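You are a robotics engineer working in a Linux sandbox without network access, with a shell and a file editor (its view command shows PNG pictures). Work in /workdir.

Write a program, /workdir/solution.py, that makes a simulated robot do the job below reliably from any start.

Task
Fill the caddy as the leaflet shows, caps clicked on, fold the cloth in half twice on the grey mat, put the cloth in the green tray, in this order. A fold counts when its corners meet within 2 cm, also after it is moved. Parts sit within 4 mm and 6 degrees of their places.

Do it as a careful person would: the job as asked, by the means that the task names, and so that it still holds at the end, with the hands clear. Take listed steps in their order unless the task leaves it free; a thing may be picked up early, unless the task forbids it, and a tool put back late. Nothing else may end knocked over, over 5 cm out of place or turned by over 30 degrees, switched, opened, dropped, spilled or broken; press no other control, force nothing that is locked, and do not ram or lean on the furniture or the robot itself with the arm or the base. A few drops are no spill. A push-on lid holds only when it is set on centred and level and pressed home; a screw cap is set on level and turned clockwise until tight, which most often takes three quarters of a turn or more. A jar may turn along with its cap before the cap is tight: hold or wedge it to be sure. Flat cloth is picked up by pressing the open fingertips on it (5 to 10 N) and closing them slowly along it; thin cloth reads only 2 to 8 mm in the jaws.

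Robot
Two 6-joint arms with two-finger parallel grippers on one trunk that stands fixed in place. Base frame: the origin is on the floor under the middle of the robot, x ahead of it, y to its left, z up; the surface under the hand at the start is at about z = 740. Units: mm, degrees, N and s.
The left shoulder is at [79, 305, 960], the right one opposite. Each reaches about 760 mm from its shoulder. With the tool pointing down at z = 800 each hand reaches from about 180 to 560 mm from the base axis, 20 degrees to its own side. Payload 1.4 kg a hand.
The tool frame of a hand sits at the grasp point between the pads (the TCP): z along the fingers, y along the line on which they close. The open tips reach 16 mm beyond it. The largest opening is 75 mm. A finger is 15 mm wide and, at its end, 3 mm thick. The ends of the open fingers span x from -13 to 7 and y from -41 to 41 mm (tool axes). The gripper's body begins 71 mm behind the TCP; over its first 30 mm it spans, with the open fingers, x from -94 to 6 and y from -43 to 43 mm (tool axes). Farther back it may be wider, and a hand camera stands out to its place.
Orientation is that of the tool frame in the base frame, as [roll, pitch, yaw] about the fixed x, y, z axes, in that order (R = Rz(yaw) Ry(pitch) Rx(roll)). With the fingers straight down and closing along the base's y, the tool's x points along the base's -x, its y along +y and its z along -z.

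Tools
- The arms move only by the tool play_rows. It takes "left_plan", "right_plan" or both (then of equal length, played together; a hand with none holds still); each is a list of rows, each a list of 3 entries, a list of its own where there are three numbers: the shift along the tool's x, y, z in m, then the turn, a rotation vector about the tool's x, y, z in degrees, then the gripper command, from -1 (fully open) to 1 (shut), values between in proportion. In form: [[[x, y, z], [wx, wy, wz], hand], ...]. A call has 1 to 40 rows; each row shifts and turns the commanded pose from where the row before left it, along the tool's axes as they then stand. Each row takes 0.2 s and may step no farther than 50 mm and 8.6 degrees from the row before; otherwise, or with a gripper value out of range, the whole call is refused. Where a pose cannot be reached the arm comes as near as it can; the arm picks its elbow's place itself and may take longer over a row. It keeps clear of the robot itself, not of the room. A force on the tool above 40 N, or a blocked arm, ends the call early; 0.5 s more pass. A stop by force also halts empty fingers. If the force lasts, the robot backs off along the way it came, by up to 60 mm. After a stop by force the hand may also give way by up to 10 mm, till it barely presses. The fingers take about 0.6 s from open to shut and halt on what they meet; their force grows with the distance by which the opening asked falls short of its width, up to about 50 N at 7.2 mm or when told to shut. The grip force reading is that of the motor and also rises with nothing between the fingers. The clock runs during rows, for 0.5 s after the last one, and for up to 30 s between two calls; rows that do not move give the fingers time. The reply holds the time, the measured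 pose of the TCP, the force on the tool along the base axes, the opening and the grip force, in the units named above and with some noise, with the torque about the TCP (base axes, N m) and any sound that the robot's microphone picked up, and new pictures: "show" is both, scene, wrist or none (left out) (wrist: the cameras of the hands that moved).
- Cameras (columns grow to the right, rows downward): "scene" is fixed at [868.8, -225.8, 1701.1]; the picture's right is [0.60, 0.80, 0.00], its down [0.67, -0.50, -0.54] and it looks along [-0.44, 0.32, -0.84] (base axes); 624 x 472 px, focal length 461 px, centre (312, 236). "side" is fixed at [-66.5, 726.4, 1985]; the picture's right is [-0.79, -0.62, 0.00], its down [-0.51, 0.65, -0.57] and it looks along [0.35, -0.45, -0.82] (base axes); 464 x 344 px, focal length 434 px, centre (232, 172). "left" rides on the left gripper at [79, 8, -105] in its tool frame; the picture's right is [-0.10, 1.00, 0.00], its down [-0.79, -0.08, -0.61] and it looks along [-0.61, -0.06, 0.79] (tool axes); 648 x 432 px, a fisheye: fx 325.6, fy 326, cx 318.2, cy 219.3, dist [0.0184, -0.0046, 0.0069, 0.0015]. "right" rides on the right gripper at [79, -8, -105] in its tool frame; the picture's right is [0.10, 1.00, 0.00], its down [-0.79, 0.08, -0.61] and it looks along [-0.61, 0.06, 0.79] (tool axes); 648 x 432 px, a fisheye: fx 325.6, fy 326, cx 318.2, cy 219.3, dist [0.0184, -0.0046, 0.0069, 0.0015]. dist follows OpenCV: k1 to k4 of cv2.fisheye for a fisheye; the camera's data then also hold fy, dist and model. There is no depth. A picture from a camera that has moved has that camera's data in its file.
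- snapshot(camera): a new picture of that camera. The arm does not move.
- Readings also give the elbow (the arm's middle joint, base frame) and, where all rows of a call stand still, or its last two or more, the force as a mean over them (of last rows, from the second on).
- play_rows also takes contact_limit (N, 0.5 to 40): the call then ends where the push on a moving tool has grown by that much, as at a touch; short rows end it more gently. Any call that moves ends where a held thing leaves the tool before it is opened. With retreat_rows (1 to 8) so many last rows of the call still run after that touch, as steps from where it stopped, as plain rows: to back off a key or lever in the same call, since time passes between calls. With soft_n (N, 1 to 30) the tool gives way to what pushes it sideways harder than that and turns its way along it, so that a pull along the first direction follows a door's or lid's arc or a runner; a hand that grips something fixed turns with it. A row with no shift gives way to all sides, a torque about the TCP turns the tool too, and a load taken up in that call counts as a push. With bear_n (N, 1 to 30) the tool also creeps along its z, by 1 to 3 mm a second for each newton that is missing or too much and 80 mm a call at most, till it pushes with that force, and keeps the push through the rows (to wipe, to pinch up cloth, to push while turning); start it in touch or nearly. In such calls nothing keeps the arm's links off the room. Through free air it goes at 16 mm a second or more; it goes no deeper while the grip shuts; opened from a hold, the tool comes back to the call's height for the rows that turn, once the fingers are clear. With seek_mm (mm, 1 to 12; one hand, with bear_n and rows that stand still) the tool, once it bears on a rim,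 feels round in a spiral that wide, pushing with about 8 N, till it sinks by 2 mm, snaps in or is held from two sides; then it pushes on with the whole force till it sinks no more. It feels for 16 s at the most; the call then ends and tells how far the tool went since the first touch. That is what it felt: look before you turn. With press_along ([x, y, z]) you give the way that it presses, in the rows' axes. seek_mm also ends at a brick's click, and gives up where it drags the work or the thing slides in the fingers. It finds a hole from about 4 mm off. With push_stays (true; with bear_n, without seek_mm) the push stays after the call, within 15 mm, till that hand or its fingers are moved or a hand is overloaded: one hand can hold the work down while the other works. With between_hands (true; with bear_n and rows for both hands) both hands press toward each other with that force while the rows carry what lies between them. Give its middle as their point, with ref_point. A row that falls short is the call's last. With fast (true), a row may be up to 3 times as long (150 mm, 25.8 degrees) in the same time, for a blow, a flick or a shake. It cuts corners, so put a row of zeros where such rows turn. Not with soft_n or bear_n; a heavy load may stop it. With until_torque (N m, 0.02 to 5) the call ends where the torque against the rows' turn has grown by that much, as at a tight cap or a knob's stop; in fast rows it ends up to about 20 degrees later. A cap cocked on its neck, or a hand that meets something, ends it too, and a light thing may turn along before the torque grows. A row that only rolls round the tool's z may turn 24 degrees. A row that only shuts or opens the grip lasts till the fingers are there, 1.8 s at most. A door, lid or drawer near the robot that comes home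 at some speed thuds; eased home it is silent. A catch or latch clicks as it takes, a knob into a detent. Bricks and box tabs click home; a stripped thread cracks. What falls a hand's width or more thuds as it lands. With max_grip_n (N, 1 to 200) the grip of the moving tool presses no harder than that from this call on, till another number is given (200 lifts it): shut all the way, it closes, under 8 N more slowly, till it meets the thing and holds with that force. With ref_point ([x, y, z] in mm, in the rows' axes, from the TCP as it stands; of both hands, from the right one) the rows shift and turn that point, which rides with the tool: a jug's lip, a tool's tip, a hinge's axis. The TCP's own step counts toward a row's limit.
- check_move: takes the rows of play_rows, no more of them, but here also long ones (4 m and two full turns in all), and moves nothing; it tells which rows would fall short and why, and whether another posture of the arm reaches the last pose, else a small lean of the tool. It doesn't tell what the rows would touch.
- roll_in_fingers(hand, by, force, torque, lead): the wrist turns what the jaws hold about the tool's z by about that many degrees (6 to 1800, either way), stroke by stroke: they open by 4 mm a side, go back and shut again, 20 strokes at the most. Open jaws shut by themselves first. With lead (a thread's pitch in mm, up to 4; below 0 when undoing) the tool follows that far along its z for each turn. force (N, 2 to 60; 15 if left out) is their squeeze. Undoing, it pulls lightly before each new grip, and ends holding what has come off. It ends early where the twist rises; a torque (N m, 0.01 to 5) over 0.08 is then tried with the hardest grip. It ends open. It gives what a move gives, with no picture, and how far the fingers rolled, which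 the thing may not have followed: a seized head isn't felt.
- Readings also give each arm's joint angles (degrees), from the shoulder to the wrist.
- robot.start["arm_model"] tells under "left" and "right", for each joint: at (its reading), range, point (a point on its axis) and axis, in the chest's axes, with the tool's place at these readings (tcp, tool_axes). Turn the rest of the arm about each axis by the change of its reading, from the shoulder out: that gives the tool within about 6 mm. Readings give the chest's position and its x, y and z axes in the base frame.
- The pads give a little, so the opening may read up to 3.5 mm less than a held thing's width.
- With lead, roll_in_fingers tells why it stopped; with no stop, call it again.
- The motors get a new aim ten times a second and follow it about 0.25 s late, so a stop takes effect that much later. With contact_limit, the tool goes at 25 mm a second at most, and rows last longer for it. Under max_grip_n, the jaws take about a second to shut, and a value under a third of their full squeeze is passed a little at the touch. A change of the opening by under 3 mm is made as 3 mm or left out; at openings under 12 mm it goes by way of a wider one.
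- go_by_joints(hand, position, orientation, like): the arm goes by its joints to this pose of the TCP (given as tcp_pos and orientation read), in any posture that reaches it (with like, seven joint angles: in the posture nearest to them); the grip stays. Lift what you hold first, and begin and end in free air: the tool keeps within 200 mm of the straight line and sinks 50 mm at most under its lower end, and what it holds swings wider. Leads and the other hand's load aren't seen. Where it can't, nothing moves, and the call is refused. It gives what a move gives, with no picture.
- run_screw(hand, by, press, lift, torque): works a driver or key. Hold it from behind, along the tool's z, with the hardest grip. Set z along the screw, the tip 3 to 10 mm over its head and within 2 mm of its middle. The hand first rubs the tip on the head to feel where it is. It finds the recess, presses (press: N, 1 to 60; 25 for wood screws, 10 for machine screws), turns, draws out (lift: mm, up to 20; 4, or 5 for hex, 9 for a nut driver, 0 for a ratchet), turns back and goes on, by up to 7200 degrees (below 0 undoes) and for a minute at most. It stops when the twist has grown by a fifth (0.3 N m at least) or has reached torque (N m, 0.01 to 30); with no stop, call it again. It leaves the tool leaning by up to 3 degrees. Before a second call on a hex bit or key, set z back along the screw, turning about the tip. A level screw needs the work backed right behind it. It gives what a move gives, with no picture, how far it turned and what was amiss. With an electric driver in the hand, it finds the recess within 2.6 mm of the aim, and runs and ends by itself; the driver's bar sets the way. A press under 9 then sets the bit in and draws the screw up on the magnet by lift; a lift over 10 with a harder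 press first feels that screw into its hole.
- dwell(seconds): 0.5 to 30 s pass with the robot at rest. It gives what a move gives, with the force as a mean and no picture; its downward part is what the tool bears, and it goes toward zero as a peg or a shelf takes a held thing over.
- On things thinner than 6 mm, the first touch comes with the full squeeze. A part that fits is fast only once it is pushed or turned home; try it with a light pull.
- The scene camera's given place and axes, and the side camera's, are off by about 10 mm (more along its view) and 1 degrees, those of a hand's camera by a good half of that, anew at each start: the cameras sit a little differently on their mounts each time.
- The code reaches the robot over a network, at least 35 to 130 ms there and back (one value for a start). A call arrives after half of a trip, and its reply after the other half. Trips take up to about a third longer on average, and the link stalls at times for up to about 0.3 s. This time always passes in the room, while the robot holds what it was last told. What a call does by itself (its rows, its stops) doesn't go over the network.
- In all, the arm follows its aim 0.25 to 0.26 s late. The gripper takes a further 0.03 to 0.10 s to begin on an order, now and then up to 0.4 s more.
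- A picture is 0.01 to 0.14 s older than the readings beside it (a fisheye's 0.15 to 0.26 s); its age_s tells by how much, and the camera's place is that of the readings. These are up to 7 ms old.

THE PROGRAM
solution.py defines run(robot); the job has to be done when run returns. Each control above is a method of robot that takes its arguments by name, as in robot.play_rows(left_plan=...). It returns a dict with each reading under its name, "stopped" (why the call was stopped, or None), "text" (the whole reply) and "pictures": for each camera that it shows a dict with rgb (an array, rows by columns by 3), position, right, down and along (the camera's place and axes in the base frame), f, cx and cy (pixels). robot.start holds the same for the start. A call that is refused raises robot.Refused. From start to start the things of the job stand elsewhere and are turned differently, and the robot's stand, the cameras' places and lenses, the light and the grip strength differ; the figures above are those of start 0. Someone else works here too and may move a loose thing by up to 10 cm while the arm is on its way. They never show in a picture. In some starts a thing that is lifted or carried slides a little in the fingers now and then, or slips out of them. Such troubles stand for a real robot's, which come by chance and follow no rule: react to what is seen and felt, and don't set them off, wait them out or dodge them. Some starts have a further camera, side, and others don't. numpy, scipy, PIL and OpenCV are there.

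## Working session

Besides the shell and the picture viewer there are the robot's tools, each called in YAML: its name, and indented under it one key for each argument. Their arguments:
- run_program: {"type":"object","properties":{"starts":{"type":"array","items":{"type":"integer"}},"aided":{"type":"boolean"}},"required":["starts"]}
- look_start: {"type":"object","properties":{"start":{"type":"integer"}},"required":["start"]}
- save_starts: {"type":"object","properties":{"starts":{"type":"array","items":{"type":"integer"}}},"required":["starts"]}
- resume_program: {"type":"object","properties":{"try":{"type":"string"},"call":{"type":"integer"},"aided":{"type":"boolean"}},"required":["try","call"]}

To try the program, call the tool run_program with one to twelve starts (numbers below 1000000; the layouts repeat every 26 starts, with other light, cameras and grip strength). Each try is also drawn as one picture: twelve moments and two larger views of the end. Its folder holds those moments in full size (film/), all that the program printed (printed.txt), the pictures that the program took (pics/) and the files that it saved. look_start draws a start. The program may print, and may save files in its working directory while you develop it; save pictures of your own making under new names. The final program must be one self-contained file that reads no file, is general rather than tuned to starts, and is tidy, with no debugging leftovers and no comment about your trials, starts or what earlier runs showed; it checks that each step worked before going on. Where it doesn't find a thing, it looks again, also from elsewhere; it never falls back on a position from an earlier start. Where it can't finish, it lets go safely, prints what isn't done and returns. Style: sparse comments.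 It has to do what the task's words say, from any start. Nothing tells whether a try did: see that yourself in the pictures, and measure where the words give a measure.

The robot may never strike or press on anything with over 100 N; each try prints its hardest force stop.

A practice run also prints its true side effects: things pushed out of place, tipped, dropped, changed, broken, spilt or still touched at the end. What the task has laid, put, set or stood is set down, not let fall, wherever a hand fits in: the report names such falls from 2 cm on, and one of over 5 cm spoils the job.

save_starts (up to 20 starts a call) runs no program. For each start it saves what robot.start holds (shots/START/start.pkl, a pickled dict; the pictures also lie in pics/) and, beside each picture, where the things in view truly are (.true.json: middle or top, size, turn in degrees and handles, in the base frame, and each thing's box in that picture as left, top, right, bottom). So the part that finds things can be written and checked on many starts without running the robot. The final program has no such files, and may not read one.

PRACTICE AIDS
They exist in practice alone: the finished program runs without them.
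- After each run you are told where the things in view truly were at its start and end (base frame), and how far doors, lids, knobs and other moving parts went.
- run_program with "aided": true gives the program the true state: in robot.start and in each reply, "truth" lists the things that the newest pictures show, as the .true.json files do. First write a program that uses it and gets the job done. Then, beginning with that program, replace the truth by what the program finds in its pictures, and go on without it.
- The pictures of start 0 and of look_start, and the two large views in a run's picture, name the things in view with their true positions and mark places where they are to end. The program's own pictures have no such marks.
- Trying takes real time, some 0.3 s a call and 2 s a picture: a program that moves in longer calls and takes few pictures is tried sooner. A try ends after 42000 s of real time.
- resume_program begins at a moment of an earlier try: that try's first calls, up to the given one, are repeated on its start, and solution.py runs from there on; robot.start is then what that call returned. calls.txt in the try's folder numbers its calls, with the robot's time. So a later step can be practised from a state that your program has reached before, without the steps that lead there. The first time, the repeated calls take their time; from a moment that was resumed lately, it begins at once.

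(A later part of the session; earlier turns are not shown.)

run_program:
  starts: [59,1025,64,66,68,69,71,73,48,49,51,76]
  aided: true

```text
start 59: the program ran to its end; ended at 1293 s after 657 calls; force stops 0; side effects: none; picture: runs/164_start59/film.png
truly, at the start (base frame, mm): marker caddy middle [600.0, 240.0, 763.0], turned -34.0 degrees; black marker middle [373.0, 347.0, 755.0], turned -90.0 degrees; blue marker middle [373.0, 435.0, 755.0], turned -90.0 degrees; red marker middle [373.0, 305.0, 755.0], turned -90.0 degrees; green marker middle [373.0, 391.0, 755.0], turned -90.0 degrees; board eraser middle [492.0, 425.0, 755.0], turned 103.0 degrees; board spray bottle middle [419.0, 254.0, 798.0], turned -165.0 degrees; black marker cap middle [304.0, 213.0, 750.0], turned -160.0 degrees; blue marker cap middle [267.0, 444.0, 750.0], turned -97.0 degrees; red marker cap middle [596.0, 382.0, 750.0], turned 16.0 degrees; green marker cap middle [416.0, 181.0, 750.0], turned -50.0 degrees; cloth middle [500.0, -75.0, 744.0], its own corners [[331.0, 61.0, 743.0], [363.0, -243.0, 743.0], [669.0, -206.0, 743.0], [639.0, 81.0, 743.0]], 99% lying open; grey mat top [484.0, -55.0, 742.0], turned -90.0 degrees; tray top [533.0, -362.0, 744.0], turned -83.0 degrees
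truly, at the end (base frame, mm): marker caddy middle [600.0, 240.0, 763.0], turned -34.0 degrees; black marker middle [562.0, 302.0, 810.0], turned -38.0 degrees; blue marker middle [599.0, 278.0, 810.0], turned -46.0 degrees; red marker middle [635.0, 253.0, 810.0], turned -26.0 degrees; green marker middle [671.0, 228.0, 810.0], turned -43.0 degrees; board eraser middle [568.0, 238.0, 761.0], turned -34.0 degrees; board spray bottle middle [637.0, 189.0, 804.0], turned -179.0 degrees; black marker cap middle [562.0, 302.0, 864.0], turned 142.0 degrees; blue marker cap middle [599.0, 278.0, 864.0], turned -99.0 degrees; red marker cap middle [635.0, 253.0, 864.0], turned -145.0 degrees; green marker cap middle [671.0, 228.0, 864.0], turned -152.0 degrees; cloth middle [543.0, -375.0, 749.0], its own corners [[611.0, -453.0, 754.0], [598.0, -436.0, 752.0], [607.0, -448.0, 745.0], [613.0, -442.0, 760.0]], 26% lying open; grey mat top [484.0, -55.0, 742.0], turned -90.0 degrees; tray top [534.0, -358.0, 744.0], turned -93.0 degrees
calls 657 real 1831

start 1025: the program ran to its end; ended at 1380 s after 692 calls; force stops 0; side effects: none; picture: runs/164_start1025/film.png
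truly, at the start (base frame, mm): marker caddy middle [539.0, 300.0, 763.0], turned -90.0 degrees; black marker middle [373.0, 397.0, 755.0], turned -90.0 degrees; blue marker middle [373.0, 485.0, 755.0], turned -90.0 degrees; red marker middle [373.0, 355.0, 755.0], turned -90.0 degrees; green marker middle [373.0, 441.0, 755.0], turned -90.0 degrees; board eraser middle [629.0, 298.0, 755.0], turned -92.0 degrees; board spray bottle middle [408.0, 210.0, 798.0], turned -75.0 degrees; black marker cap middle [654.0, 428.0, 750.0], turned -149.0 degrees; blue marker cap middle [272.0, 336.0, 750.0], turned 53.0 degrees; red marker cap middle [321.0, 265.0, 750.0], turned 180.0 degrees; green marker cap middle [325.0, 205.0, 750.0], turned -41.0 degrees; cloth middle [458.0, 2.0, 744.0], its own corners [[303.0, 154.0, 743.0], [305.0, -152.0, 743.0], [613.0, -145.0, 743.0], [612.0, 144.0, 743.0]], 100% lying open; grey mat top [484.0, -5.0, 742.0], turned -90.0 degrees; tray top [663.0, -322.0, 744.0], turned -97.0 degrees
truly, at the end (base frame, mm): marker caddy middle [503.0, 304.0, 763.0], turned -90.0 degrees; black marker middle [534.0, 371.0, 810.0], turned -136.0 degrees; blue marker middle [534.0, 326.0, 810.0], turned -65.0 degrees; red marker middle [534.0, 282.0, 810.0], turned -102.0 degrees; green marker middle [533.0, 237.0, 810.0], turned -133.0 degrees; board eraser middle [483.0, 333.0, 761.0], turned -90.0 degrees; board spray bottle middle [483.0, 242.0, 804.0], turned -84.0 degrees; black marker cap middle [534.0, 371.0, 864.0], turned 104.0 degrees; blue marker cap middle [534.0, 326.0, 864.0], turned -160.0 degrees; red marker cap middle [534.0, 282.0, 864.0], turned 146.0 degrees; green marker cap middle [533.0, 237.0, 864.0], turned -150.0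 degrees; cloth middle [616.0, -336.0, 750.0], its own corners [[679.0, -417.0, 750.0], [659.0, -420.0, 745.0], [683.0, -420.0, 749.0], [682.0, -415.0, 750.0]], 26% lying open; grey mat top [484.0, -5.0, 742.0], turned -90.0 degrees; tray top [637.0, -326.0, 744.0], turned -99.0 degrees
calls 692 real 1859

start 64: the program ran to its end; ended at 1313 s after 640 calls; force stops 0; side effects: none; picture: runs/164_start64/film.png
truly, at the start (base frame, mm): marker caddy middle [571.0, 362.0, 763.0], turned -6.0 degrees; black marker middle [423.0, 497.0, 755.0], turned -90.0 degrees; blue marker middle [423.0, 585.0, 755.0], turned -90.0 degrees; red marker middle [423.0, 455.0, 755.0], turned -90.0 degrees; green marker middle [423.0, 541.0, 755.0], turned -90.0 degrees; board eraser middle [563.0, 501.0, 755.0], turned -7.0 degrees; board spray bottle middle [325.0, 233.0, 798.0], turned 72.0 degrees; black marker cap middle [327.0, 352.0, 750.0], turned 163.0 degrees; blue marker cap middle [429.0, 307.0, 750.0], turned -158.0 degrees; red marker cap middle [325.0, 452.0, 750.0], turned -124.0 degrees; green marker cap middle [723.0, 469.0, 750.0], turned -174.0 degrees; cloth middle [534.0, 95.0, 744.0], its own corners [[363.0, 227.0, 743.0], [400.0, -76.0, 743.0], [705.0, -32.0, 743.0], [670.0, 253.0, 743.0]], 99% lying open; grey mat top [534.0, 95.0, 742.0], turned -90.0 degrees; tray top [695.0, -223.0, 744.0], turned -107.0 degrees
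truly, at the end (base frame, mm): marker caddy middle [552.0, 333.0, 764.0], turned -6.0 degrees; black marker middle [490.0, 372.0, 810.0], turned -141.0 degrees; blue marker middle [533.0, 367.0, 810.0], turned -141.0 degrees; red marker middle [577.0, 362.0, 810.0], turned -143.0 degrees; green marker middle [621.0, 357.0, 810.0], turned -140.0 degrees; board eraser middle [521.0, 317.0, 763.0], turned -8.0 degrees; board spray bottle middle [608.0, 306.0, 806.0], turned -147.0 degrees; black marker cap middle [490.0, 373.0, 865.0], turned 112.0 degrees; blue marker cap middle [533.0, 368.0, 865.0], turned -120.0 degrees; red marker cap middle [577.0, 363.0, 865.0], turned -96.0 degrees; green marker cap middle [621.0, 358.0, 865.0], turned 131.0 degrees; cloth middle [672.0, -239.0, 750.0], its own corners [[718.0, -329.0, 752.0], [719.0, -331.0, 751.0], [722.0, -326.0, 745.0], [719.0, -325.0, 753.0]], 26% lying open; grey mat top [534.0, 95.0, 742.0], turned -90.0 degrees; tray top [670.0, -225.0, 744.0], turned -107.0 degrees
calls 640 real 1858

start 66: the program ran to its end; ended at 1271 s after 580 calls; force stops 0; side effects: none; picture: runs/164_start66/film.png
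truly, at the start (base frame, mm): marker caddy middle [522.0, 297.0, 763.0], turned -86.0 degrees; black marker middle [373.0, 347.0, 755.0], turned -90.0 degrees; blue marker middle [373.0, 435.0, 755.0], turned -90.0 degrees; red marker middle [373.0, 305.0, 755.0], turned -90.0 degrees; green marker middle [373.0, 391.0, 755.0], turned -90.0 degrees; board eraser middle [652.0, 215.0, 755.0], turned -85.0 degrees; board spray bottle middle [535.0, 440.0, 798.0], turned 80.0 degrees; black marker cap middle [367.0, 246.0, 750.0], turned -37.0 degrees; blue marker cap middle [290.0, 194.0, 750.0], turned 41.0 degrees; red marker cap middle [377.0, 160.0, 750.0], turned 153.0 degrees; green marker cap middle [428.0, 218.0, 750.0], turned -153.0 degrees; cloth middle [520.0, -78.0, 744.0], its own corners [[362.0, 70.0, 743.0], [370.0, -235.0, 743.0], [678.0, -221.0, 743.0], [671.0, 67.0, 743.0]], 99% lying open; grey mat top [484.0, -55.0, 742.0], turned -90.0 degrees; tray top [715.0, -398.0, 744.0], turned -92.0 degrees
truly, at the end (base frame, mm): marker caddy middle [522.0, 297.0, 763.0], turned -86.0 degrees; black marker middle [548.0, 365.0, 810.0], turned -102.0 degrees; blue marker middle [550.0, 320.0, 810.0], turned -61.0 degrees; red marker middle [554.0, 277.0, 810.0], turned -130.0 degrees; green marker middle [556.0, 233.0, 810.0], turned -42.0 degrees; board eraser middle [500.0, 321.0, 768.0], turned -86.0 degrees; board spray bottle middle [504.0, 236.0, 804.0], turned 68.0 degrees; black marker cap middle [548.0, 365.0, 864.0], turned 154.0 degrees; blue marker cap middle [550.0, 320.0, 864.0], turned -176.0 degrees; red marker cap middle [554.0, 277.0, 864.0], turned -130.0 degrees; green marker cap middle [556.0, 233.0, 864.0], turned -117.0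 degrees; cloth middle [520.0, -78.0, 744.0], its own corners [[362.0, 70.0, 743.0], [370.0, -235.0, 743.0], [678.0, -221.0, 743.0], [671.0, 67.0, 743.0]], 99% lying open; grey mat top [484.0, -55.0, 742.0], turned -90.0 degrees; tray top [715.0, -398.0, 744.0], turned -92.0 degrees
STUCK the eraser is not in its place
calls 580 real 1645

start 68: the program ran to its end; ended at 1383 s after 723 calls; force stops 0; side effects: none; picture: runs/164_start68/film.png
truly, at the start (base frame, mm): marker caddy middle [461.0, 209.0, 763.0], turned -90.0 degrees; black marker middle [323.0, 297.0, 755.0], turned -90.0 degrees; blue marker middle [323.0, 385.0, 755.0], turned -90.0 degrees; red marker middle [323.0, 255.0, 755.0], turned -90.0 degrees; green marker middle [323.0, 341.0, 755.0], turned -90.0 degrees; board eraser middle [592.0, 278.0, 755.0], turned 123.0 degrees; board spray bottle middle [276.0, 198.0, 798.0], turned 2.0 degrees; black marker cap middle [455.0, 365.0, 750.0], turned 0.0 degrees; blue marker cap middle [239.0, 141.0, 750.0], turned 23.0 degrees; red marker cap middle [629.0, 163.0, 750.0], turned -41.0 degrees; green marker cap middle [311.0, 132.0, 750.0], turned -89.0 degrees; cloth middle [464.0, -108.0, 744.0], its own corners [[281.0, 8.0, 743.0], [346.0, -291.0, 743.0], [646.0, -219.0, 741.0], [585.0, 63.0, 743.0]], 99% lying open; grey mat top [434.0, -105.0, 742.0], turned -90.0 degrees; tray top [643.0, -401.0, 744.0], turned -77.0 degrees
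truly, at the end (base frame, mm): marker caddy middle [461.0, 209.0, 763.0], turned -90.0 degrees; black marker middle [491.0, 274.0, 810.0], turned -128.0 degrees; blue marker middle [492.0, 230.0, 810.0], turned -138.0 degrees; red marker middle [491.0, 187.0, 810.0], turned -159.0 degrees; green marker middle [491.0, 143.0, 810.0], turned -149.0 degrees; board eraser middle [442.0, 234.0, 761.0], turned 89.0 degrees; board spray bottle middle [439.0, 147.0, 804.0], turned 161.0 degrees; black marker cap middle [491.0, 274.0, 864.0], turned 141.0 degrees; blue marker cap middle [492.0, 230.0, 864.0], turned 179.0 degrees; red marker cap middle [491.0, 187.0, 864.0], turned 178.0 degrees; green marker cap middle [491.0, 143.0, 864.0], turned -161.0 degrees; cloth middle [630.0, -422.0, 749.0], its own corners [[707.0, -484.0, 750.0], [711.0, -487.0, 748.0], [709.0, -486.0, 745.0], [708.0, -485.0, 752.0]], 26% lying open; grey mat top [434.0, -105.0, 742.0], turned -90.0 degrees; tray top [622.0, -413.0, 744.0], turned -83.0 degrees
calls 723 real 1942

start 69: the program ran to its end; ended at 1359 s after 696 calls; force stops 0; side effects: none; picture: runs/164_start69/film.png
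truly, at the start (base frame, mm): marker caddy middle [545.0, 237.0, 763.0], turned -96.0 degrees; black marker middle [373.0, 347.0, 755.0], turned -90.0 degrees; blue marker middle [373.0, 435.0, 755.0], turned -90.0 degrees; red marker middle [373.0, 305.0, 755.0], turned -90.0 degrees; green marker middle [373.0, 391.0, 755.0], turned -90.0 degrees; board eraser middle [605.0, 419.0, 755.0], turned 142.0 degrees; board spray bottle middle [338.0, 228.0, 798.0], turned -17.0 degrees; black marker cap middle [270.0, 293.0, 750.0], turned 165.0 degrees; blue marker cap middle [417.0, 198.0, 750.0], turned 142.0 degrees; red marker cap middle [645.0, 216.0, 750.0], turned 117.0 degrees; green marker cap middle [354.0, 155.0, 751.0], turned 98.0 degrees; cloth middle [521.0, -68.0, 744.0], its own corners [[337.0, 46.0, 743.0], [405.0, -252.0, 743.0], [704.0, -178.0, 741.0], [640.0, 104.0, 743.0]], 99% lying open; grey mat top [484.0, -55.0, 742.0], turned -90.0 degrees; tray top [549.0, -382.0, 744.0], turned -86.0 degrees
truly, at the end (base frame, mm): marker caddy middle [545.0, 237.0, 763.0], turned -96.0 degrees; black marker middle [582.0, 299.0, 810.0], turned -126.0 degrees; blue marker middle [577.0, 256.0, 810.0], turned -66.0 degrees; red marker middle [573.0, 212.0, 810.0], turned -70.0 degrees; green marker middle [569.0, 167.0, 810.0], turned -52.0 degrees; board eraser middle [528.0, 264.0, 761.0], turned -96.0 degrees; board spray bottle middle [520.0, 177.0, 804.0], turned 134.0 degrees; black marker cap middle [582.0, 299.0, 864.0], turned 135.0 degrees; blue marker cap middle [577.0, 256.0, 864.0], turned -168.0 degrees; red marker cap middle [573.0, 212.0, 864.0], turned -152.0 degrees; green marker cap middle [569.0, 167.0, 864.0], turned -140.0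 degrees; cloth middle [558.0, -393.0, 749.0], its own corners [[628.0, -471.0, 747.0], [632.0, -452.0, 750.0], [632.0, -464.0, 749.0], [636.0, -457.0, 753.0]], 26% lying open; grey mat top [484.0, -55.0, 742.0], turned -90.0 degrees; tray top [549.0, -383.0, 744.0], turned -86.0 degrees
calls 696 real 1889

start 71: the program ran to its end; ended at 1291 s after 622 calls; force stops 0; side effects: none; picture: runs/164_start71/film.png
truly, at the start (base frame, mm): marker caddy middle [594.0, 340.0, 763.0], turned 20.0 degrees; black marker middle [373.0, 397.0, 755.0], turned -90.0 degrees; blue marker middle [373.0, 485.0, 755.0], turned -90.0 degrees; red marker middle [373.0, 355.0, 755.0], turned -90.0 degrees; green marker middle [373.0, 441.0, 755.0], turned -90.0 degrees; board eraser middle [714.0, 474.0, 755.0], turned -168.0 degrees; board spray bottle middle [455.0, 248.0, 798.0], turned 80.0 degrees; black marker cap middle [329.0, 261.0, 750.0], turned -118.0 degrees; blue marker cap middle [257.0, 318.0, 750.0], turned -71.0 degrees; red marker cap middle [521.0, 462.0, 750.0], turned 68.0 degrees; green marker cap middle [276.0, 413.0, 750.0], turned -89.0 degrees; cloth middle [507.0, -25.0, 744.0], its own corners [[322.0, 87.0, 743.0], [393.0, -210.0, 743.0], [691.0, -132.0, 741.0], [624.0, 148.0, 743.0]], 99% lying open; grey mat top [484.0, -5.0, 742.0], turned -90.0 degrees; tray top [647.0, -322.0, 744.0], turned -82.0 degrees
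truly, at the end (base frame, mm): marker caddy middle [594.0, 340.0, 763.0], turned 20.0 degrees; black marker middle [522.0, 346.0, 810.0], turned -124.0 degrees; blue marker middle [563.0, 361.0, 810.0], turned -126.0 degrees; red marker middle [606.0, 376.0, 810.0], turned -110.0 degrees; green marker middle [645.0, 390.0, 810.0], turned -126.0 degrees; board eraser middle [574.0, 312.0, 761.0], turned -160.0 degrees; board spray bottle middle [658.0, 340.0, 804.0], turned 104.0 degrees; black marker cap middle [522.0, 346.0, 864.0], turned 140.0 degrees; blue marker cap middle [563.0, 361.0, 864.0], turned 139.0 degrees; red marker cap middle [606.0, 376.0, 864.0], turned 150.0 degrees; green marker cap middle [645.0, 390.0, 864.0], turned 140.0 degrees; cloth middle [647.0, -344.0, 748.0], its own corners [[725.0, -407.0, 752.0], [727.0, -411.0, 751.0], [726.0, -408.0, 745.0], [727.0, -405.0, 754.0]], 27% lying open; grey mat top [484.0, -5.0, 742.0], turned -90.0 degrees; tray top [633.0, -331.0, 744.0], turned -84.0 degrees
calls 622 real 1778

start 73: the program ran to its end; ended at 492 s after 249 calls; force stops 0; side effects: wb black cap is still touched; picture: runs/164_start73/film.png
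truly, at the start (base frame, mm): marker caddy middle [605.0, 261.0, 763.0], turned -141.0 degrees; black marker middle [373.0, 347.0, 755.0], turned -90.0 degrees; blue marker middle [373.0, 435.0, 755.0], turned -90.0 degrees; red marker middle [373.0, 305.0, 755.0], turned -90.0 degrees; green marker middle [373.0, 391.0, 755.0], turned -90.0 degrees; board eraser middle [635.0, 418.0, 755.0], turned -29.0 degrees; board spray bottle middle [365.0, 224.0, 798.0], turned 97.0 degrees; black marker cap middle [474.0, 282.0, 750.0], turned 130.0 degrees; blue marker cap middle [299.0, 168.0, 750.0], turned -164.0 degrees; red marker cap middle [459.0, 169.0, 750.0], turned 7.0 degrees; green marker cap middle [377.0, 165.0, 750.0], turned 116.0 degrees; cloth middle [524.0, -80.0, 744.0], its own corners [[355.0, 56.0, 743.0], [386.0, -248.0, 743.0], [692.0, -211.0, 741.0], [663.0, 76.0, 743.0]], 99% lying open; grey mat top [484.0, -55.0, 742.0], turned -90.0 degrees; tray top [708.0, -372.0, 744.0], turned -86.0 degrees
truly, at the end (base frame, mm): marker caddy middle [605.0, 261.0, 763.0], turned -141.0 degrees; black marker middle [675.0, 280.0, 810.0], turned -124.0 degrees; blue marker middle [641.0, 253.0, 810.0], turned -137.0 degrees; red marker middle [607.0, 224.0, 810.0], turned -143.0 degrees; green marker middle [573.0, 195.0, 810.0], turned -45.0 degrees; board eraser middle [635.0, 418.0, 755.0], turned -29.0 degrees; board spray bottle middle [365.0, 224.0, 798.0], turned 97.0 degrees; black marker cap middle [235.0, 332.0, 1078.0], turned -23.0 degrees; blue marker cap middle [299.0, 168.0, 750.0], turned -164.0 degrees; red marker cap middle [459.0, 169.0, 750.0], turned 7.0 degrees; green marker cap middle [377.0, 165.0, 750.0], turned 116.0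 degrees; cloth middle [524.0, -80.0, 744.0], its own corners [[355.0, 56.0, 743.0], [386.0, -248.0, 743.0], [692.0, -211.0, 741.0], [663.0, 76.0, 743.0]], 99% lying open; grey mat top [484.0, -55.0, 742.0], turned -90.0 degrees; tray top [708.0, -372.0, 744.0], turned -86.0 degrees
STUCK the black cap is not in its place
calls 249 real 746

start 48: the program ran to its end; ended at 966 s after 430 calls; force stops 0; side effects: none; picture: runs/164_start48/film.png
truly, at the start (base frame, mm): marker caddy middle [589.0, 200.0, 763.0], turned -90.0 degrees; black marker middle [423.0, 297.0, 755.0], turned -90.0 degrees; blue marker middle [423.0, 385.0, 755.0], turned -90.0 degrees; red marker middle [423.0, 255.0, 755.0], turned -90.0 degrees; green marker middle [423.0, 341.0, 755.0], turned -90.0 degrees; board eraser middle [595.0, 369.0, 755.0], turned -155.0 degrees; board spray bottle middle [480.0, 180.0, 798.0], turned -35.0 degrees; black marker cap middle [350.0, 95.0, 750.0], turned 29.0 degrees; blue marker cap middle [322.0, 309.0, 750.0], turned 0.0 degrees; red marker cap middle [674.0, 239.0, 750.0], turned 13.0 degrees; green marker cap middle [475.0, 123.0, 750.0], turned -176.0 degrees; cloth middle [582.0, -85.0, 744.0], its own corners [[408.0, 44.0, 743.0], [451.0, -259.0, 743.0], [755.0, -209.0, 741.0], [715.0, 77.0, 743.0]], 99% lying open; grey mat top [534.0, -105.0, 742.0], turned -90.0 degrees; tray top [609.0, -443.0, 744.0], turned -91.0 degrees
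truly, at the end (base frame, mm): marker caddy middle [589.0, 200.0, 763.0], turned -90.0 degrees; black marker middle [619.0, 267.0, 810.0], turned -65.0 degrees; blue marker middle [618.0, 223.0, 810.0], turned -105.0 degrees; red marker middle [619.0, 178.0, 810.0], turned -115.0 degrees; green marker middle [619.0, 134.0, 810.0], turned -55.0 degrees; board eraser middle [595.0, 369.0, 755.0], turned -155.0 degrees; board spray bottle middle [480.0, 180.0, 798.0], turned -35.0 degrees; black marker cap middle [350.0, 95.0, 750.0], turned 29.0 degrees; blue marker cap middle [322.0, 309.0, 750.0], turned 0.0 degrees; red marker cap middle [674.0, 239.0, 750.0], turned 13.0 degrees; green marker cap middle [619.0, 134.0, 864.0], turned -120.0 degrees; cloth middle [582.0, -85.0, 744.0], its own corners [[408.0, 44.0, 743.0], [451.0, -259.0, 743.0], [755.0, -209.0, 741.0], [715.0, 77.0, 743.0]], 99% lying open; grey mat top [534.0, -105.0, 742.0], turned -90.0 degrees; tray top [609.0, -443.0, 744.0], turned -91.0 degrees
STUCK the red cap is not in its place
calls 430 real 1205

start 49: the program ran to its end; ended at 1532 s after 747 calls; force stops 0; side effects: none; picture: runs/164_start49/film.png
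truly, at the start (base frame, mm): marker caddy middle [540.0, 184.0, 763.0], turned -91.0 degrees; black marker middle [373.0, 297.0, 755.0], turned -90.0 degrees; blue marker middle [373.0, 385.0, 755.0], turned -90.0 degrees; red marker middle [373.0, 255.0, 755.0], turned -90.0 degrees; green marker middle [373.0, 341.0, 755.0], turned -90.0 degrees; board eraser middle [633.0, 368.0, 755.0], turned -149.0 degrees; board spray bottle middle [518.0, 320.0, 798.0], turned -155.0 degrees; black marker cap middle [306.0, 106.0, 750.0], turned 169.0 degrees; blue marker cap middle [408.0, 153.0, 750.0], turned 133.0 degrees; red marker cap middle [688.0, 108.0, 750.0], turned 177.0 degrees; green marker cap middle [425.0, 99.0, 750.0], turned -174.0 degrees; cloth middle [439.0, -120.0, 744.0], its own corners [[269.0, 13.0, 741.0], [304.0, -290.0, 743.0], [609.0, -248.0, 743.0], [576.0, 38.0, 743.0]], 99% lying open; grey mat top [484.0, -105.0, 742.0], turned -90.0 degrees; tray top [595.0, -416.0, 744.0], turned -98.0 degrees
truly, at the end (base frame, mm): marker caddy middle [540.0, 184.0, 763.0], turned -91.0 degrees; black marker middle [572.0, 248.0, 810.0], turned -86.0 degrees; blue marker middle [571.0, 205.0, 810.0], turned -55.0 degrees; red marker middle [569.0, 160.0, 810.0], turned -83.0 degrees; green marker middle [569.0, 117.0, 810.0], turned -36.0 degrees; board eraser middle [521.0, 211.0, 761.0], turned 88.0 degrees; board spray bottle middle [518.0, 125.0, 804.0], turned 170.0 degrees; black marker cap middle [572.0, 248.0, 864.0], turned -172.0 degrees; blue marker cap middle [571.0, 205.0, 864.0], turned -152.0 degrees; red marker cap middle [569.0, 160.0, 864.0], turned 97.0 degrees; green marker cap middle [569.0, 117.0, 864.0], turned -131.0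 degrees; cloth middle [595.0, -430.0, 750.0], its own corners [[640.0, -525.0, 745.0], [658.0, -499.0, 757.0], [638.0, -510.0, 745.0], [649.0, -516.0, 756.0]], 28% lying open; grey mat top [484.0, -105.0, 742.0], turned -90.0 degrees; tray top [583.0, -418.0, 744.0], turned -98.0 degrees
calls 747 real 2115

start 51: the program ran to its end; ended at 1160 s after 589 calls; force stops 0; side effects: none; picture: runs/164_start51/film.png
truly, at the start (base frame, mm): marker caddy middle [531.0, 236.0, 763.0], turned -93.0 degrees; black marker middle [373.0, 347.0, 755.0], turned -90.0 degrees; blue marker middle [373.0, 435.0, 755.0], turned -90.0 degrees; red marker middle [373.0, 305.0, 755.0], turned -90.0 degrees; green marker middle [373.0, 391.0, 755.0], turned -90.0 degrees; board eraser middle [633.0, 394.0, 755.0], turned -176.0 degrees; board spray bottle middle [641.0, 237.0, 798.0], turned -132.0 degrees; black marker cap middle [423.0, 211.0, 750.0], turned -44.0 degrees; blue marker cap middle [662.0, 304.0, 750.0], turned 117.0 degrees; red marker cap middle [472.0, 390.0, 750.0], turned 93.0 degrees; green marker cap middle [269.0, 402.0, 750.0], turned 58.0 degrees; cloth middle [486.0, -24.0, 744.0], its own corners [[313.0, 106.0, 743.0], [355.0, -197.0, 743.0], [659.0, -149.0, 743.0], [619.0, 137.0, 743.0]], 99% lying open; grey mat top [484.0, -55.0, 742.0], turned -90.0 degrees; tray top [612.0, -365.0, 744.0], turned -86.0 degrees
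truly, at the end (base frame, mm): marker caddy middle [531.0, 236.0, 763.0], turned -93.0 degrees; black marker middle [565.0, 300.0, 810.0], turned -129.0 degrees; blue marker middle [563.0, 256.0, 810.0], turned -68.0 degrees; red marker middle [560.0, 213.0, 810.0], turned -148.0 degrees; green marker middle [558.0, 168.0, 810.0], turned -59.0 degrees; board eraser middle [511.0, 266.0, 761.0], turned 87.0 degrees; board spray bottle middle [507.0, 178.0, 804.0], turned -170.0 degrees; black marker cap middle [565.0, 300.0, 864.0], turned 128.0 degrees; blue marker cap middle [563.0, 256.0, 864.0], turned 178.0 degrees; red marker cap middle [560.0, 213.0, 864.0], turned 157.0 degrees; green marker cap middle [558.0, 168.0, 864.0], turned -165.0 degrees; cloth middle [610.0, -392.0, 749.0], its own corners [[681.0, -471.0, 756.0], [679.0, -455.0, 747.0], [680.0, -455.0, 745.0], [684.0, -459.0, 764.0]], 27% lying open; grey mat top [484.0, -55.0, 742.0], turned -90.0 degrees; tray top [600.0, -375.0, 744.0], turned -88.0 degrees
calls 589 real 1615

start 76: the program ran to its end; ended at 1342 s after 653 calls; force stops 0; side effects: none; picture: runs/164_start76/film.png
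truly, at the start (base frame, mm): marker caddy middle [494.0, 211.0, 763.0], turned -103.0 degrees; black marker middle [323.0, 297.0, 755.0], turned -90.0 degrees; blue marker middle [323.0, 385.0, 755.0], turned -90.0 degrees; red marker middle [323.0, 255.0, 755.0], turned -90.0 degrees; green marker middle [323.0, 341.0, 755.0], turned -90.0 degrees; board eraser middle [544.0, 371.0, 755.0], turned -23.0 degrees; board spray bottle middle [612.0, 156.0, 798.0], turned 4.0 degrees; black marker cap middle [314.0, 115.0, 750.0], turned 28.0 degrees; blue marker cap middle [235.0, 128.0, 750.0], turned -21.0 degrees; red marker cap middle [294.0, 151.0, 750.0], turned -113.0 degrees; green marker cap middle [276.0, 432.0, 750.0], turned -65.0 degrees; cloth middle [481.0, -129.0, 744.0], its own corners [[315.0, 10.0, 743.0], [340.0, -294.0, 743.0], [647.0, -263.0, 741.0], [623.0, 24.0, 743.0]], 99% lying open; grey mat top [434.0, -105.0, 742.0], turned -90.0 degrees; tray top [644.0, -424.0, 744.0], turned -105.0 degrees; leaflet middle [771.0, 180.0, 873.0], turned -95.0 degrees
truly, at the end (base frame, mm): marker caddy middle [496.0, 211.0, 763.0], turned -104.0 degrees; black marker middle [540.0, 269.0, 810.0], turned -130.0 degrees; blue marker middle [531.0, 225.0, 810.0], turned -66.0 degrees; red marker middle [520.0, 184.0, 810.0], turned -63.0 degrees; green marker middle [510.0, 140.0, 810.0], turned -59.0 degrees; board eraser middle [482.0, 241.0, 761.0], turned 76.0 degrees; board spray bottle middle [461.0, 159.0, 804.0], turned 40.0 degrees; black marker cap middle [540.0, 269.0, 864.0], turned 127.0 degrees; blue marker cap middle [531.0, 225.0, 864.0], turned 151.0 degrees; red marker cap middle [520.0, 184.0, 864.0], turned -145.0 degrees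; green marker cap middle [510.0, 140.0, 864.0], turned -170.0 degrees; cloth middle [642.0, -448.0, 752.0], its own corners [[698.0, -527.0, 747.0], [700.0, -522.0, 745.0], [684.0, -532.0, 748.0], [702.0, -518.0, 745.0]], 25% lying open; grey mat top [434.0, -105.0, 742.0], turned -90.0 degrees; tray top [627.0, -425.0, 744.0], turned -106.0 degrees
calls 653 real 1959
```

```bash
cd /workdir; ./uv.sh 164 FOLD_AGAIN gripped freed STOW; python3 t95.py 164 | cut -d' ' -f1,3-5,8-12; python3 t94.py 164 164; grep -a -o "excess.*" runs/164_start*/out.txt | cut -c15- | tr '\n' ' '
```

```text
48: STUCK the red cap is not in its place fill p
49: F1 -6,1|-7,9 F2 4,-16,1|-3,8,9|-4,1,10 S27/26 gripped 5,-1,0|-18,15,19|-12,-4,7 S33/27 freed 8,0,0|-9,23,20|0,10,14 S36/30 STOW 13,-8,0|4,22,12|12,5,11 S34/32
51: F1 -7,-6|-11,3 F2 8,-5,0|-4,2,2|-3,0,9 S15/13 gripped 8,0,11|-3,1,1|-4,1,18 S19/13 freed 11,-6,18|-1,0,7|1,2,11 S22/13 STOW 13,-10,11|-1,-1,2|6,0,19 S20/16
59: F1 -9,-4|3,16 F2 1,-8,1|-5,13,7|-4,1,9 S24/23 gripped 1,1,9|-16,1,15|-10,0,25 S27/16 freed 1,0,23|-16,4,22|-10,6,33 S35/18 STOW 6,-1,9|-15,1,7|-1,8,15 S21/21
64: F1 -7,-8|-11,1 F2 -1,2,4|-1,-4,3|-2,2,7 S8/6 gripped 1,1,2|-1,1,1|-2,1,4 S5/3 freed 1,-3,10|1,-4,7|-2,-1,10 S11/4 STOW 1,-5,7|2,-5,6|-2,-2,8 S9/6
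66: STUCK the eraser is not in its place fill pl
68: F1 -5,-5|-3,5 F2 -5,1,5|-3,10,6|-5,2,8 S12/10 gripped -4,0,3|-1,-1,1|-4,-1,2 S5/4 freed -4,2,5|1,2,2|-2,1,8 S8/4 STOW -3,0,5|2,1,3|-1,0,7 S7/5
69: F1 1,-3|-13,6 F2 -4,-5,4|-7,10,6|-7,4,12 S15/15 gripped -8,1,1|-16,3,8|-8,0,15 S18/16 freed -4,3,1|-16,11,7|-8,7,17 S20/19 STOW 2,-8,-2|-8,8,1|-2,8,4 S20/19
71: F1 -9,-7|-7,4 F2 -6,0,6|-1,-1,6|-4,4,10 S12/6 gripped -3,0,2|1,1,1|-1,0,4 S4/4 freed -1,-1,8|1,-1,8|1,2,10 S10/4 STOW -1,0,7|3,-1,6|-1,3,9 S10/6
73: STUCK the black cap is not in its place fill
76: F1 -7,-7|-7,14 F2 8,3,4|3,-4,2|5,4,5 S10/9 gripped 8,-1,13|3,-1,2|-1,1,4 S16/10 gripped 6,3,9|-2,2,1|1,5,9 S11/8 freed 5,11,1|-4,13,-9|-1,14,-1 S17/14 STOW 6,14,-1|3,18,-3|1,23,-3 S23/23
1025: F1 -10,-12|-20,-1 F2 -6,0,2|-13,-13,2|-6,1,3 S19/19 gripped -5,-1,2|-12,-11,1|-6,-1,5 S16/16 freed -4,0,1|-12,-19,-10|-4,1,1 S24/22 STOW -5,-2,1|-13,-20,-4|-5,2,1 S24/24
64.49 32,6/35,0l10 o2.8 sl1 N3.2 S34/32
64.51 22,6/32,7l10 o2.2 sl1 N3.4 S20/16
64.59 25,7/35,4l10 o2.2 sl2 N3.0 S21/21
64.64 25,-3/36,-1l10 o2.2 sl3 N2.9 S9/6
64.68 24,1/31,1r7 o2.8 sl2 N2.8 S7/5
64.69 32,1/34,3l10 o2.8 sl4 N2.5 S20/19
64.71 24,5/35,4l10 o2.1 sl2 N3.1 S10/6
64.76 27,1/36,3r8 o2.2 sl4 N3.7,6.3 S23/23
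64.1025 21,2/36,3l10 o2.3 sl4 N2.1 S24/24
-6.5 164.1025(11) L1:32,0 t1 o1.6 R1:53,-2 t7 o1.6 ins 23,-23,21,30,266 laid -27,7 c0 -10,-12,9 c1 -20,-1,3 len 295
-3.5 164.64(12) L1:31,-0 t1 o1.7 R1:33,1 t2 o2.4 ins 23,-24,24,26,273 laid -18,20 c0 -7,-8,2 c1 -11,1,11 len 299
-1.5 164.51(25) L1:31,-1 t2 o1.7 R1:34,-2 t4 o1.7 ins 23,-24,27,23,275 laid -19,15 c0 -7,-6,2 c1 -11,3,10 len 298
-1.5 164.71(19) L1:32,-3 t2 o1.6 R1:33,3 t5 o3.1 ins 22,-26,29,18,274 laid -19,20 c0 -9,-7,2 c1 -7,4,11 len 298
-0.5 164.59(7) L1:33,-3 t2 o2.6 R1:33,2 t5 o1.9 ins 23,-26,30,22,276 laid -19,17 c0 -5,-5,2 c1 -9,4,10 len 299
0.0 164.68(16) L1:30,-2 t2 o1.6 R2:34,-2 t1 o2.6 ins 19,-21,31,13,280 laid -20,21 c0 -5,-5,9 c1 -3,5,11 len 298
5.0 164.49(23) L1:34,-2 t2 o1.6 R1:33,1 t1 o2.5 ins 23,-27,23,25,267 laid -33,18 c0 -6,1,2 c1 -7,9,11 len 298
7.0 164.76(24) L1:30,-2 t2 o3.0 R1:33,-1 t4 o3.0 ins 21,-24,31,18,280 laid -15,21 c0 -11,0,3 c1 -7,14,11 len 294
8.5 164.69(17) L1:31,-4 t2 o1.6 R1:33,-0 t5 o1.9 ins 21,-25,34,15,270 laid -19,25 c0 -3,3,4 c1 -10,14,11 len 298
1025/out.txt:excess 0 49/out.txt:excess 5 51/out.txt:excess 0 59/out.txt:excess 0 64/out.txt:excess 0 68/out.txt:excess 3 69/out.txt:excess 6 71/out.txt:excess 0 76/out.txt:excess 0 
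```

```bash
cd /workdir && for s in 59 69 76 49 1025; do echo "== $s"; sed -n '/   site/,/FOLD_ONCE/p' runs/164_start$s/out.txt | grep -a -v "^above\|^@\|pin\|^far" | tr -s ' ' | sed 's/\. */ /g; s/ top [0-9]* [0-9]* [0-9]* [0-9]* [0-9]*//' | cut -c1-75 | tr '\n' ';'; echo; done
```

```text
== 59
 site [-15 22 ] 2 left;end left 459 c3 155, 136, 1| -307, -28, 0| -305, -45, 0| 306 289 err 0 0,-1;end right 469 c3 153, 139, 1| -279, -54, 5| -305, -45, 0| 280 292 err -0 6,; insets [ 23 -26 ] [30 22 ] span 276; at [ 27 162 ] [ 15 -150 ]; at [ -9 178 ] [ -32 -131 ]; at [-13 177 ] [ -31 -130 ];laid6 491 c3 -15, 177, 1| -26, -19, 11| -29, 17, 7| 272 307 ;opened 501 c3 -15, 177, 1| -5, -5, 2| -9, 4, 10| 299 307 ; c21 [0 0 ] outmost [ 0 -1 ] top [-8 -5 ] [-9 -4 ]; c30 [ 2 -2 ] outmost [-1 -1 ] top [-20 -13 ] [-7 -0 ]; c30 [ 2 -2 ] outmost [5 5 ] top [-15 -3 ] [-3 11 ]; c30 [ 2 -2 ] outmost [-1 -1 ] top [-22 -11 ] [-9 3 ];FOLD_ONCE 537 c3 -15, 177, 1| -9, -4, 2| 3, 16, 11| 287 307 ;
== 69
 site [-0 -8 ] -3 left;end left 484 c3 156, 159, 1| -306, -42, 0| -302, -58, 2| 306 289 err -0 2,-;end right 494 c3 145, 166, 1| -270, -70, 8| -304, -55, 2| 278 297 err -0 2,; insets [ 21 -25 ] [34 15 ] span 270; at [ 33 135 ] [ 27 -177 ]; at [ 7 147 ] [ -13 -162 ]; at [ 6 147 ] [ -13 -162 ];laid6 516 c3 4, 146, 1| -23, -19, 21| -31, 25, 7| 266 308 ;opened 527 c3 4, 146, 1| -3, 3, 4| -10, 14, 11| 298 308 ; c21 [1 1 ] outmost [ 1 -0 ] top [-14 1 ] [-17 0 ]; c21 [1 1 ] outmost [1 0 ] top [-10 -4 ] [-12 -6 ]; c30 [ 2 -1 ] outmost [ 1 -2 ] top [-3 -3 ] [-1 -3 ];FOLD_ONCE 550 c3 4, 146, 1| 1, -3, 3| -13, 6, 11| 301 308 ;
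== 76
 site [15 -8 ] 0 right;end left 412 c3 189, 129, 1| -308, -14, 0| -307, -31, 2| 305 288 err -0 4,-;end right 421 c3 184, 134, 1| -280, -41, 6| -307, -31, 2| 282 293 err -0 1,; insets [ 21 -24 ] [31 18 ] span 280; at [ 52 133 ] [ 38 -178 ]; at [ 23 146 ] [ -6 -162 ]; at [ 24 145 ] [ -6 -163 ];laid6 443 c3 20, 144, 1| -26, -15, 12| -26, 21, 6| 273 308 ;opened 454 c3 20, 144, 1| -11, 0, 3| -7, 14, 11| 294 308 ; c21 [1 2 ] outmost [-0 1 ] top [-12 -4 ] [-15 4 ]; c30 [ 3 -2 ] outmost [ 1 -1 ] top [-8 7 ] [-8 7 ]; c30 [ 3 -2 ] outmost [ 0 -1 ] top [-9 -1 ] [-10 -1 ];FOLD_ONCE 477 c3 20, 144, 1| -7, -7, 8| -7, 14, 11| 287 308 ;
== 49
 site [-15 -8 ] 0 left;drawn59,0 540 c3 92, 143, 1| -251, -3, 0| -308, -24, 0| 308 288 ;end left 562 c3 92, 143, 1| -251, -3, 0| -308, -24, 0| 308 288 err -0 6,-0 ;end right 570 c3 92, 143, 1| -238, -37, 17| -308, -21, 0| 273 288 err 0 1,0; insets [ 23 -27 ] [23 25 ] span 267; at [-13 153 ] [ 20 -148 ]; at [-19 158 ] [ -2 -151 ]; at [-17 156 ] [ -4 -151 ];laid6 594 c3 -19, 155, 1| -20, -33, 25| -27, 18, 6| 256 306 ;opened 606 c3 -19, 155, 1| -6, 1, 2| -7, 9, 11| 298 306 ; c21 [2 2 ] outmost [-0 2 ] top [-10 2 ] [-11 2 ]; c30 [ 2 -0 ] outmost [2 2 ] top [-4 5 ] [-3 5 ];FOLD_ONCE 617 c3 -19, 155, 1| -6, 1, 2| -7, 9, 11| 298 306 ;
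== 1025
 site [-15 7 ] 2 left;drawn25,1 489 c3 128, 149, 1| -290, 8, 0| -309, -11, 0| 309 289 ;end left 502 c3 128, 149, 1| -290, 8, 0| -309, -11, 0| 309 289 err 1 3,-1 4;end right 512 c3 128, 149, 1| -268, -16, 4| -309, -10, 0| 285 289 err 10 7,; insets [ 23 -23 ] [21 30 ] span 266; at [ 25 171 ] [ 54 -139 ]; at [-32 166 ] [ -2 -140 ]; at [-32 166 ] [ 0 -137 ];laid6 531 c3 -35, 166, 1| -20, -27, 11| -31, 7, 17| 273 307 ;opened 542 c3 -35, 166, 1| -10, -12, 9| -20, -1, 3| 295 307 ; c21 [2 6 ] outmost [-0 8 ] top [-15 -4 ] [-16 -13 ]; c30 [ 1 -3 ] outmost [ 0 -2 ] top [-15 -1 ] [-16 0 ];FOLD_ONCE 552 c3 -35, 166, 1| -10, -12, 9| -20, -1, 3| 295 307 ;
```

```bash
cd /workdir && grep -a "^end\|^far\|^stack\|refit tray" runs/164_start1025/out.txt | sed -E 's/c3.*top//' | cut -c1-100; ./cv.sh 4 '164_start1025/v_*end-r*' '164_start1025/v_*far-r*'
```

```text
end left     502  17 36.0 75.0 err 1.3,-1.4
end right    512  17 1.6 38.0 err 10.7,8.7
far left     522  242 1.6 1.4 err 3.5,0.1
far right    523  242 1.6 1.4 err -4.4,-5.0
far left     525  170 1.6 1.4 err 2.2,-0.0
far right    526  170 1.6 1.4 err 3.9,0.5
far left     528  75 1.6 1.4 err 2.9,-0.4
far right    529  75 1.6 1.4 err 5.2,3.4
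end left     555  19 40.6 74.6 err 1.6,0.5
    refit tray 0.92 moved [9.6 3.6 1.9] err [12.5  3.5  0.2] tilt None
    refit tray 0.90 moved [-11.1   3.9   0.4] err [-1.1  2.   0.5] tilt None
stack        653  37 74.9 70.5 err 5.2,3.4 4.6,5.5
    refit tray 0.91 moved [-1.5 -0.4  2.4] err [17.1  5.6  3. ] tilt None
    refit tray 0.87 moved [ 1.7 -0.6  1.2] err [18.8  5.   4.1] tilt None
```

View /workdir/tmp/a.png

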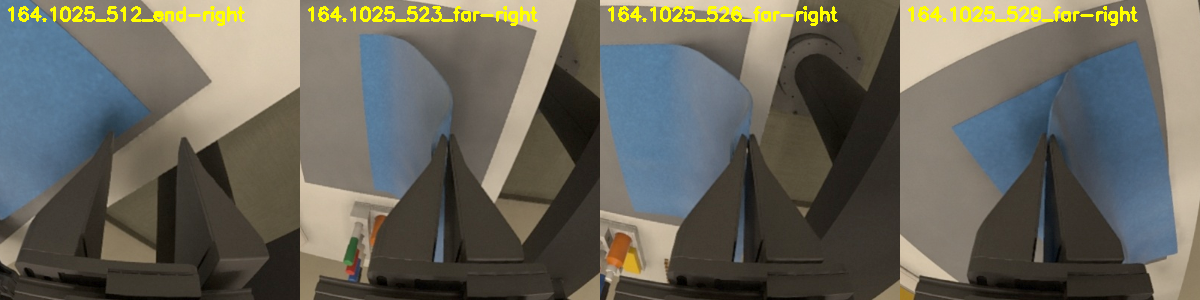

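```bash
cd /workdir && cat > t101.py <<'E'
from t91 import *
Lens.level=170.
run=sys.argv[1];b=bench(run,'survey')
arm,V=tour_views(run,'right');V=V[:18]
c=Calibration(arm,V)
step=c.step
def st(leeway,mat=None,reach=2):
    step(leeway,mat,reach)
    if mat: print(reach,'miss %.2f'%np.median(c.miss),'mat',len(c.mat_miss),np.sum(abs(c.mat_miss)<1),'%.2f'%np.median(abs(c.mat_miss)),c.x[16:22].round(1))
c.step=st;fm=lib.find_mat
def f(v):
    m=fm(v);print('own',m.p,bearing(m.R[:,0]));return m
lib.find_mat=f
try: c.solve(b.mat)
except Stuck as e: print(e)
print(b.mat.p,bearing(b.mat.R[:,0]),c.x[:16].round(1),arm.lens.level)
im,px=ortho(V,200,800,-500,400,1.3)
for p in b.mat.carry(np.array([[x,y,0] for x in(-190,190) for y in(-190,190)],float)): cv2.circle(im,px(p),4,(0,0,255),1)
cv2.imwrite('tmp/a.png',im)
E
python3 t101.py 164_start1025
```

```text
own [498.  22. 769.] 0.0
14 miss 0.25 mat 2148 491 2.18 [40.  23.9  4.2  0.5 -0.9 -0.6]
10 miss 0.33 mat 2139 2044 0.24 [40.8 23.1  2.4  0.5 -1.  -0.5]
6 miss 0.28 mat 2139 2105 0.14 [41.1 23.2  2.4  0.5 -1.  -0.5]
4 miss 0.27 mat 2138 2102 0.13 [41.3 23.2  2.6  0.5 -1.  -0.5]
3 miss 0.26 mat 2138 2100 0.13 [41.4 23.1  2.8  0.4 -0.9 -0.5]
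2 miss 0.25 mat 2137 2090 0.13 [41.4 23.   3.3  0.4 -0.9 -0.4]
2 miss 0.24 mat 2125 2045 0.13 [41.2 23.1  4.   0.4 -0.9 -0.5]
[468.   4. 742.] 1.5000000000000002 [-0.   0.6 -4.7 11.1  1.5  0.5 -2.4 -2.1  3.   0.2 -0.3  0.1  0.3  0.4 -0.8 -0.1] 187.5
```

View /workdir/tmp/a.png

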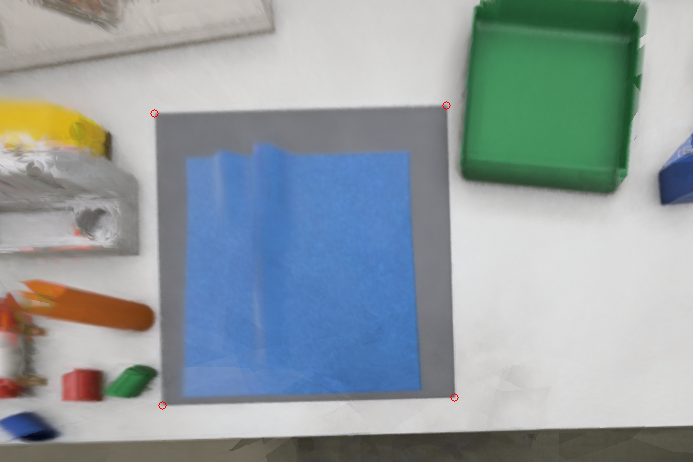

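```bash
cd /workdir && cat > t102.py <<'E'
from off import *
import re
for d in sorted(glob.glob('runs/16[34]_start*')):
    b=bench(d[5:],'*');t=open(d+'/out.txt',errors='ignore').read()
    e=lambda s:(re.findall(r'end %s .* err (\S+)'%s,t)+[''])[0]
    print(d[-7:],*['%s'%a.offsets[1:].round(1) for a in b.arms],e('left'),e('right'),re.findall(r'refit tray.*err (\[.*\])',t)[:1])
E
python3 t102.py | tr -s ' '; sed -n 1,100p src/a_kin.py | grep -n "def \|sag\|GRAV\|bend" ; sed -n '/^class Arm/,/def balls/p' src/c_arm.py
```

```text
start52 [ 0.5 0.1 0.6 -1.8 1.6] [-0.3 1. -5.7 1.7 4. ] -0.4,-1.4 -3.9,-0.8 ['[0.2 1.6 1.4]']
start53 [ 0.5 -0.4 1.7 -0.4 5.5] [ 0.6 -0.1 0.2 -1. 3.1] -0.7,-0.4 0.8,-1.0 ['[-2. 0.1 1.7]']
start54 [ 0. 0.1 -2.2 -1.4 1.8] [ 0.7 -0.1 -1.3 0.5 2.9] -2.1,-1.2 -1.5,0.4 ['[0.7 1.5 0.2]']
start55 [ 0.3 -0.1 -2.6 -0.1 0.4] [ 0.5 -0.3 1.7 0.3 -0.5] -0.7,-1.2 -1.4,0.7 ['[-1.1 1.5 1.7]']
start57 [ 0.8 -0.3 -0.4 0.8 0.1] [ 0.1 -0.5 1.7 3. -2.8] -0.6,-2.1 -1.1,-0.3 ['[1.1 0.3 1.7]']
start58 [ 0.6 -0.8 -2. -0.7 0.2] [ 0.3 -0.1 0.5 -0.5 -3.3] -0.2,-1.1 -2.0,-0.0 ['[0.1 0.8 0.2]']
start59 [0.1 0.1 0.9 0.5 2.4] [ 0.7 -0.2 3.5 1.5 1. ] 0.1,-1.0 -0.9,0.3 ['[1.3 2.7 0.7]']
start61 [ 0. -0.5 -3.4 -1. -3. ] [-0.1 -0.7 3.4 -0.8 -0.5] 0.2,-2.0 0.4,2.2 ['[-0. -0.7 1.3]']
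start65 [ 0.1 -0.3 -1.1 0.2 -1.1] [ 0.6 0.1 -2. 0.5 -1.2] 0.3,-1.1 -1.6,1.8 ['[ 1.3 -0.9 -0.3]']
start67 [ 0.5 0. -0.4 -0.8 0.7] [ 0.5 -0.3 -0.1 1.3 0.9] -2.0,-1.4 -0.2,0.2 ['[-0.3 -0.9 1.5]']
start72 [ 0.5 -0.4 -5.1 -0.2 2.5] [ 0.2 -0.4 1.9 -1.1 -0.3] -1.1,-2.0 -1.2,-0.1 ['[0.1 0.3 1.8]']
start75 [-0.3 0.1 -1.4 -0.1 1.3] [-0.1 -0.6 -2.7 -0.2 0.2] -1.2,-0.6 -2.1,-0.2 ['[-0.7 -1. 1.6]']
art1025 [ 0.2 -0.5 -1.3 -0.5 1.7] [ 0.5 -4.7 11.2 1.6 0.6] 1.3,-1.4 10.7,8.7 ['[12.5 3.5 0.2]']
start48 [-0.2 -0.1 -2.5 1.2 -0.2] [ 0.2 -0.4 1. -0. -1.9] []
start49 [-0.2 -0.1 -1.2 -0.1 1.3] [-0.2 -0.8 -2.4 -0.2 -0.4] -0.6,-0.5 0.1,0.3 ['[-0.3 -3.7 1.8]']
start51 [-0.3 0. -1.5 -0.4 0.2] [-0.1 0.3 0.1 1.9 -0.2] -0.8,-1.6 0.1,0.6 ['[-0.2 0.8 1.5]']
start59 [0.1 0.1 0.9 0.5 2.4] [ 0.7 -0.3 3.5 1.5 1.1] 0.0,-1.6 -0.6,0.5 ['[ 1.1 -1.8 0.7]']
start64 [ 0.5 -0.1 -1.6 -1. 0.7] [ 0.3 0.4 0.9 -1.3 -3.4] -0.6,-0.5 -1.4,0.1 ['[-1.1 0.7 0.5]']
start66 [ 0.2 -0.3 -3. 2.8 1.4] [ 0.4 0.2 -0.6 -0.4 -4.1] []
start68 [ 0.5 0.1 -1. -0.5 -3.6] [ 0.3 -0.7 3. -3.9 -0.4] -0.0,-0.6 0.1,-0.5 ['[-0.7 -0.9 1.3]']
start69 [ 0.4 -1.4 4.4 0.6 -2. ] [ 0.2 0.1 1.7 1.3 -1.7] -0.2,-1.6 -0.2,0.1 ['[ 3. -2.5 1.8]']
start71 [ 0.1 -0.9 4. 0. 1. ] [ 0.5 -0.7 2.8 -0.6 -1.6] 0.4,-2.4 -1.2,1.2 ['[-0.5 -1.5 0.9]']
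start73 [ 0.5 -0.4 2.6 1.4 -0.3] [ 0.5 -1.4 4.8 -2.8 1. ] []
start76 [-0. -0.2 -1. 0.7 0.4] [ 0.6 -0.5 -0.9 2.5 -1.3] -0.4,-0.3 -0.1,-0.2 ['[-1.3 -0. 1.3]']
18:def unit(v):
23:def norm(v):
27:def wrap(a, period=360.):
31:def heading(deg):
35:def bearing(v):
39:def rot(axis, deg):
50:def turn(v):
54:def turn_of(R):
58:def aim(azimuth, pitch=0., lean=0.):
63:def chain(side, q):
80:def forward(side, q):
84:def inverse(side, p, R):
class Arm:
    """One arm. Its joint angles are those of the motors; its poses are true ones, as far as it is calibrated."""

    def __init__(self, side, reply):
        self.side = side
        self.offsets = np.zeros(6)
        self.mount = Pose(*MOUNT[side])
        self.base = Pose()
        self.lens = Lens(reply['pictures'][side])
        self.lead = np.zeros(6)
        self.grip = -1.
        self.held = self.hold = self.grasp = None
        self.read(reply)
        self.order = self.q.copy()

    def read(self, reply):
        self.q = inverse(self.side, *pose_of(reply, self.side))
        if not np.all(np.abs(self.q - joints_of(reply, self.side)) < 3):
            self.q = joints_of(reply, self.side)
        self.q[0] -= BACKLASH * self.lead[0]
        self.opening = reply[self.side + '_grip_width']
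        self.force = np.array(reply.get(self.side + '_mean force', reply[self.side + '_ft_force']), float)

    def tool(self, q=None):
        q = self.q if q is None else q
        return self.base * Pose(*forward(self.side, q + self.offsets + droop(self.side, q)))

    def joints(self, tool):
        local = (self.base.inv() * tool)[...]
        q = inverse(self.side, local.p, local.R) - self.offsets
        return q - droop(self.side, q - droop(self.side, q))

    def balls(self, q, opening, load=None):
```

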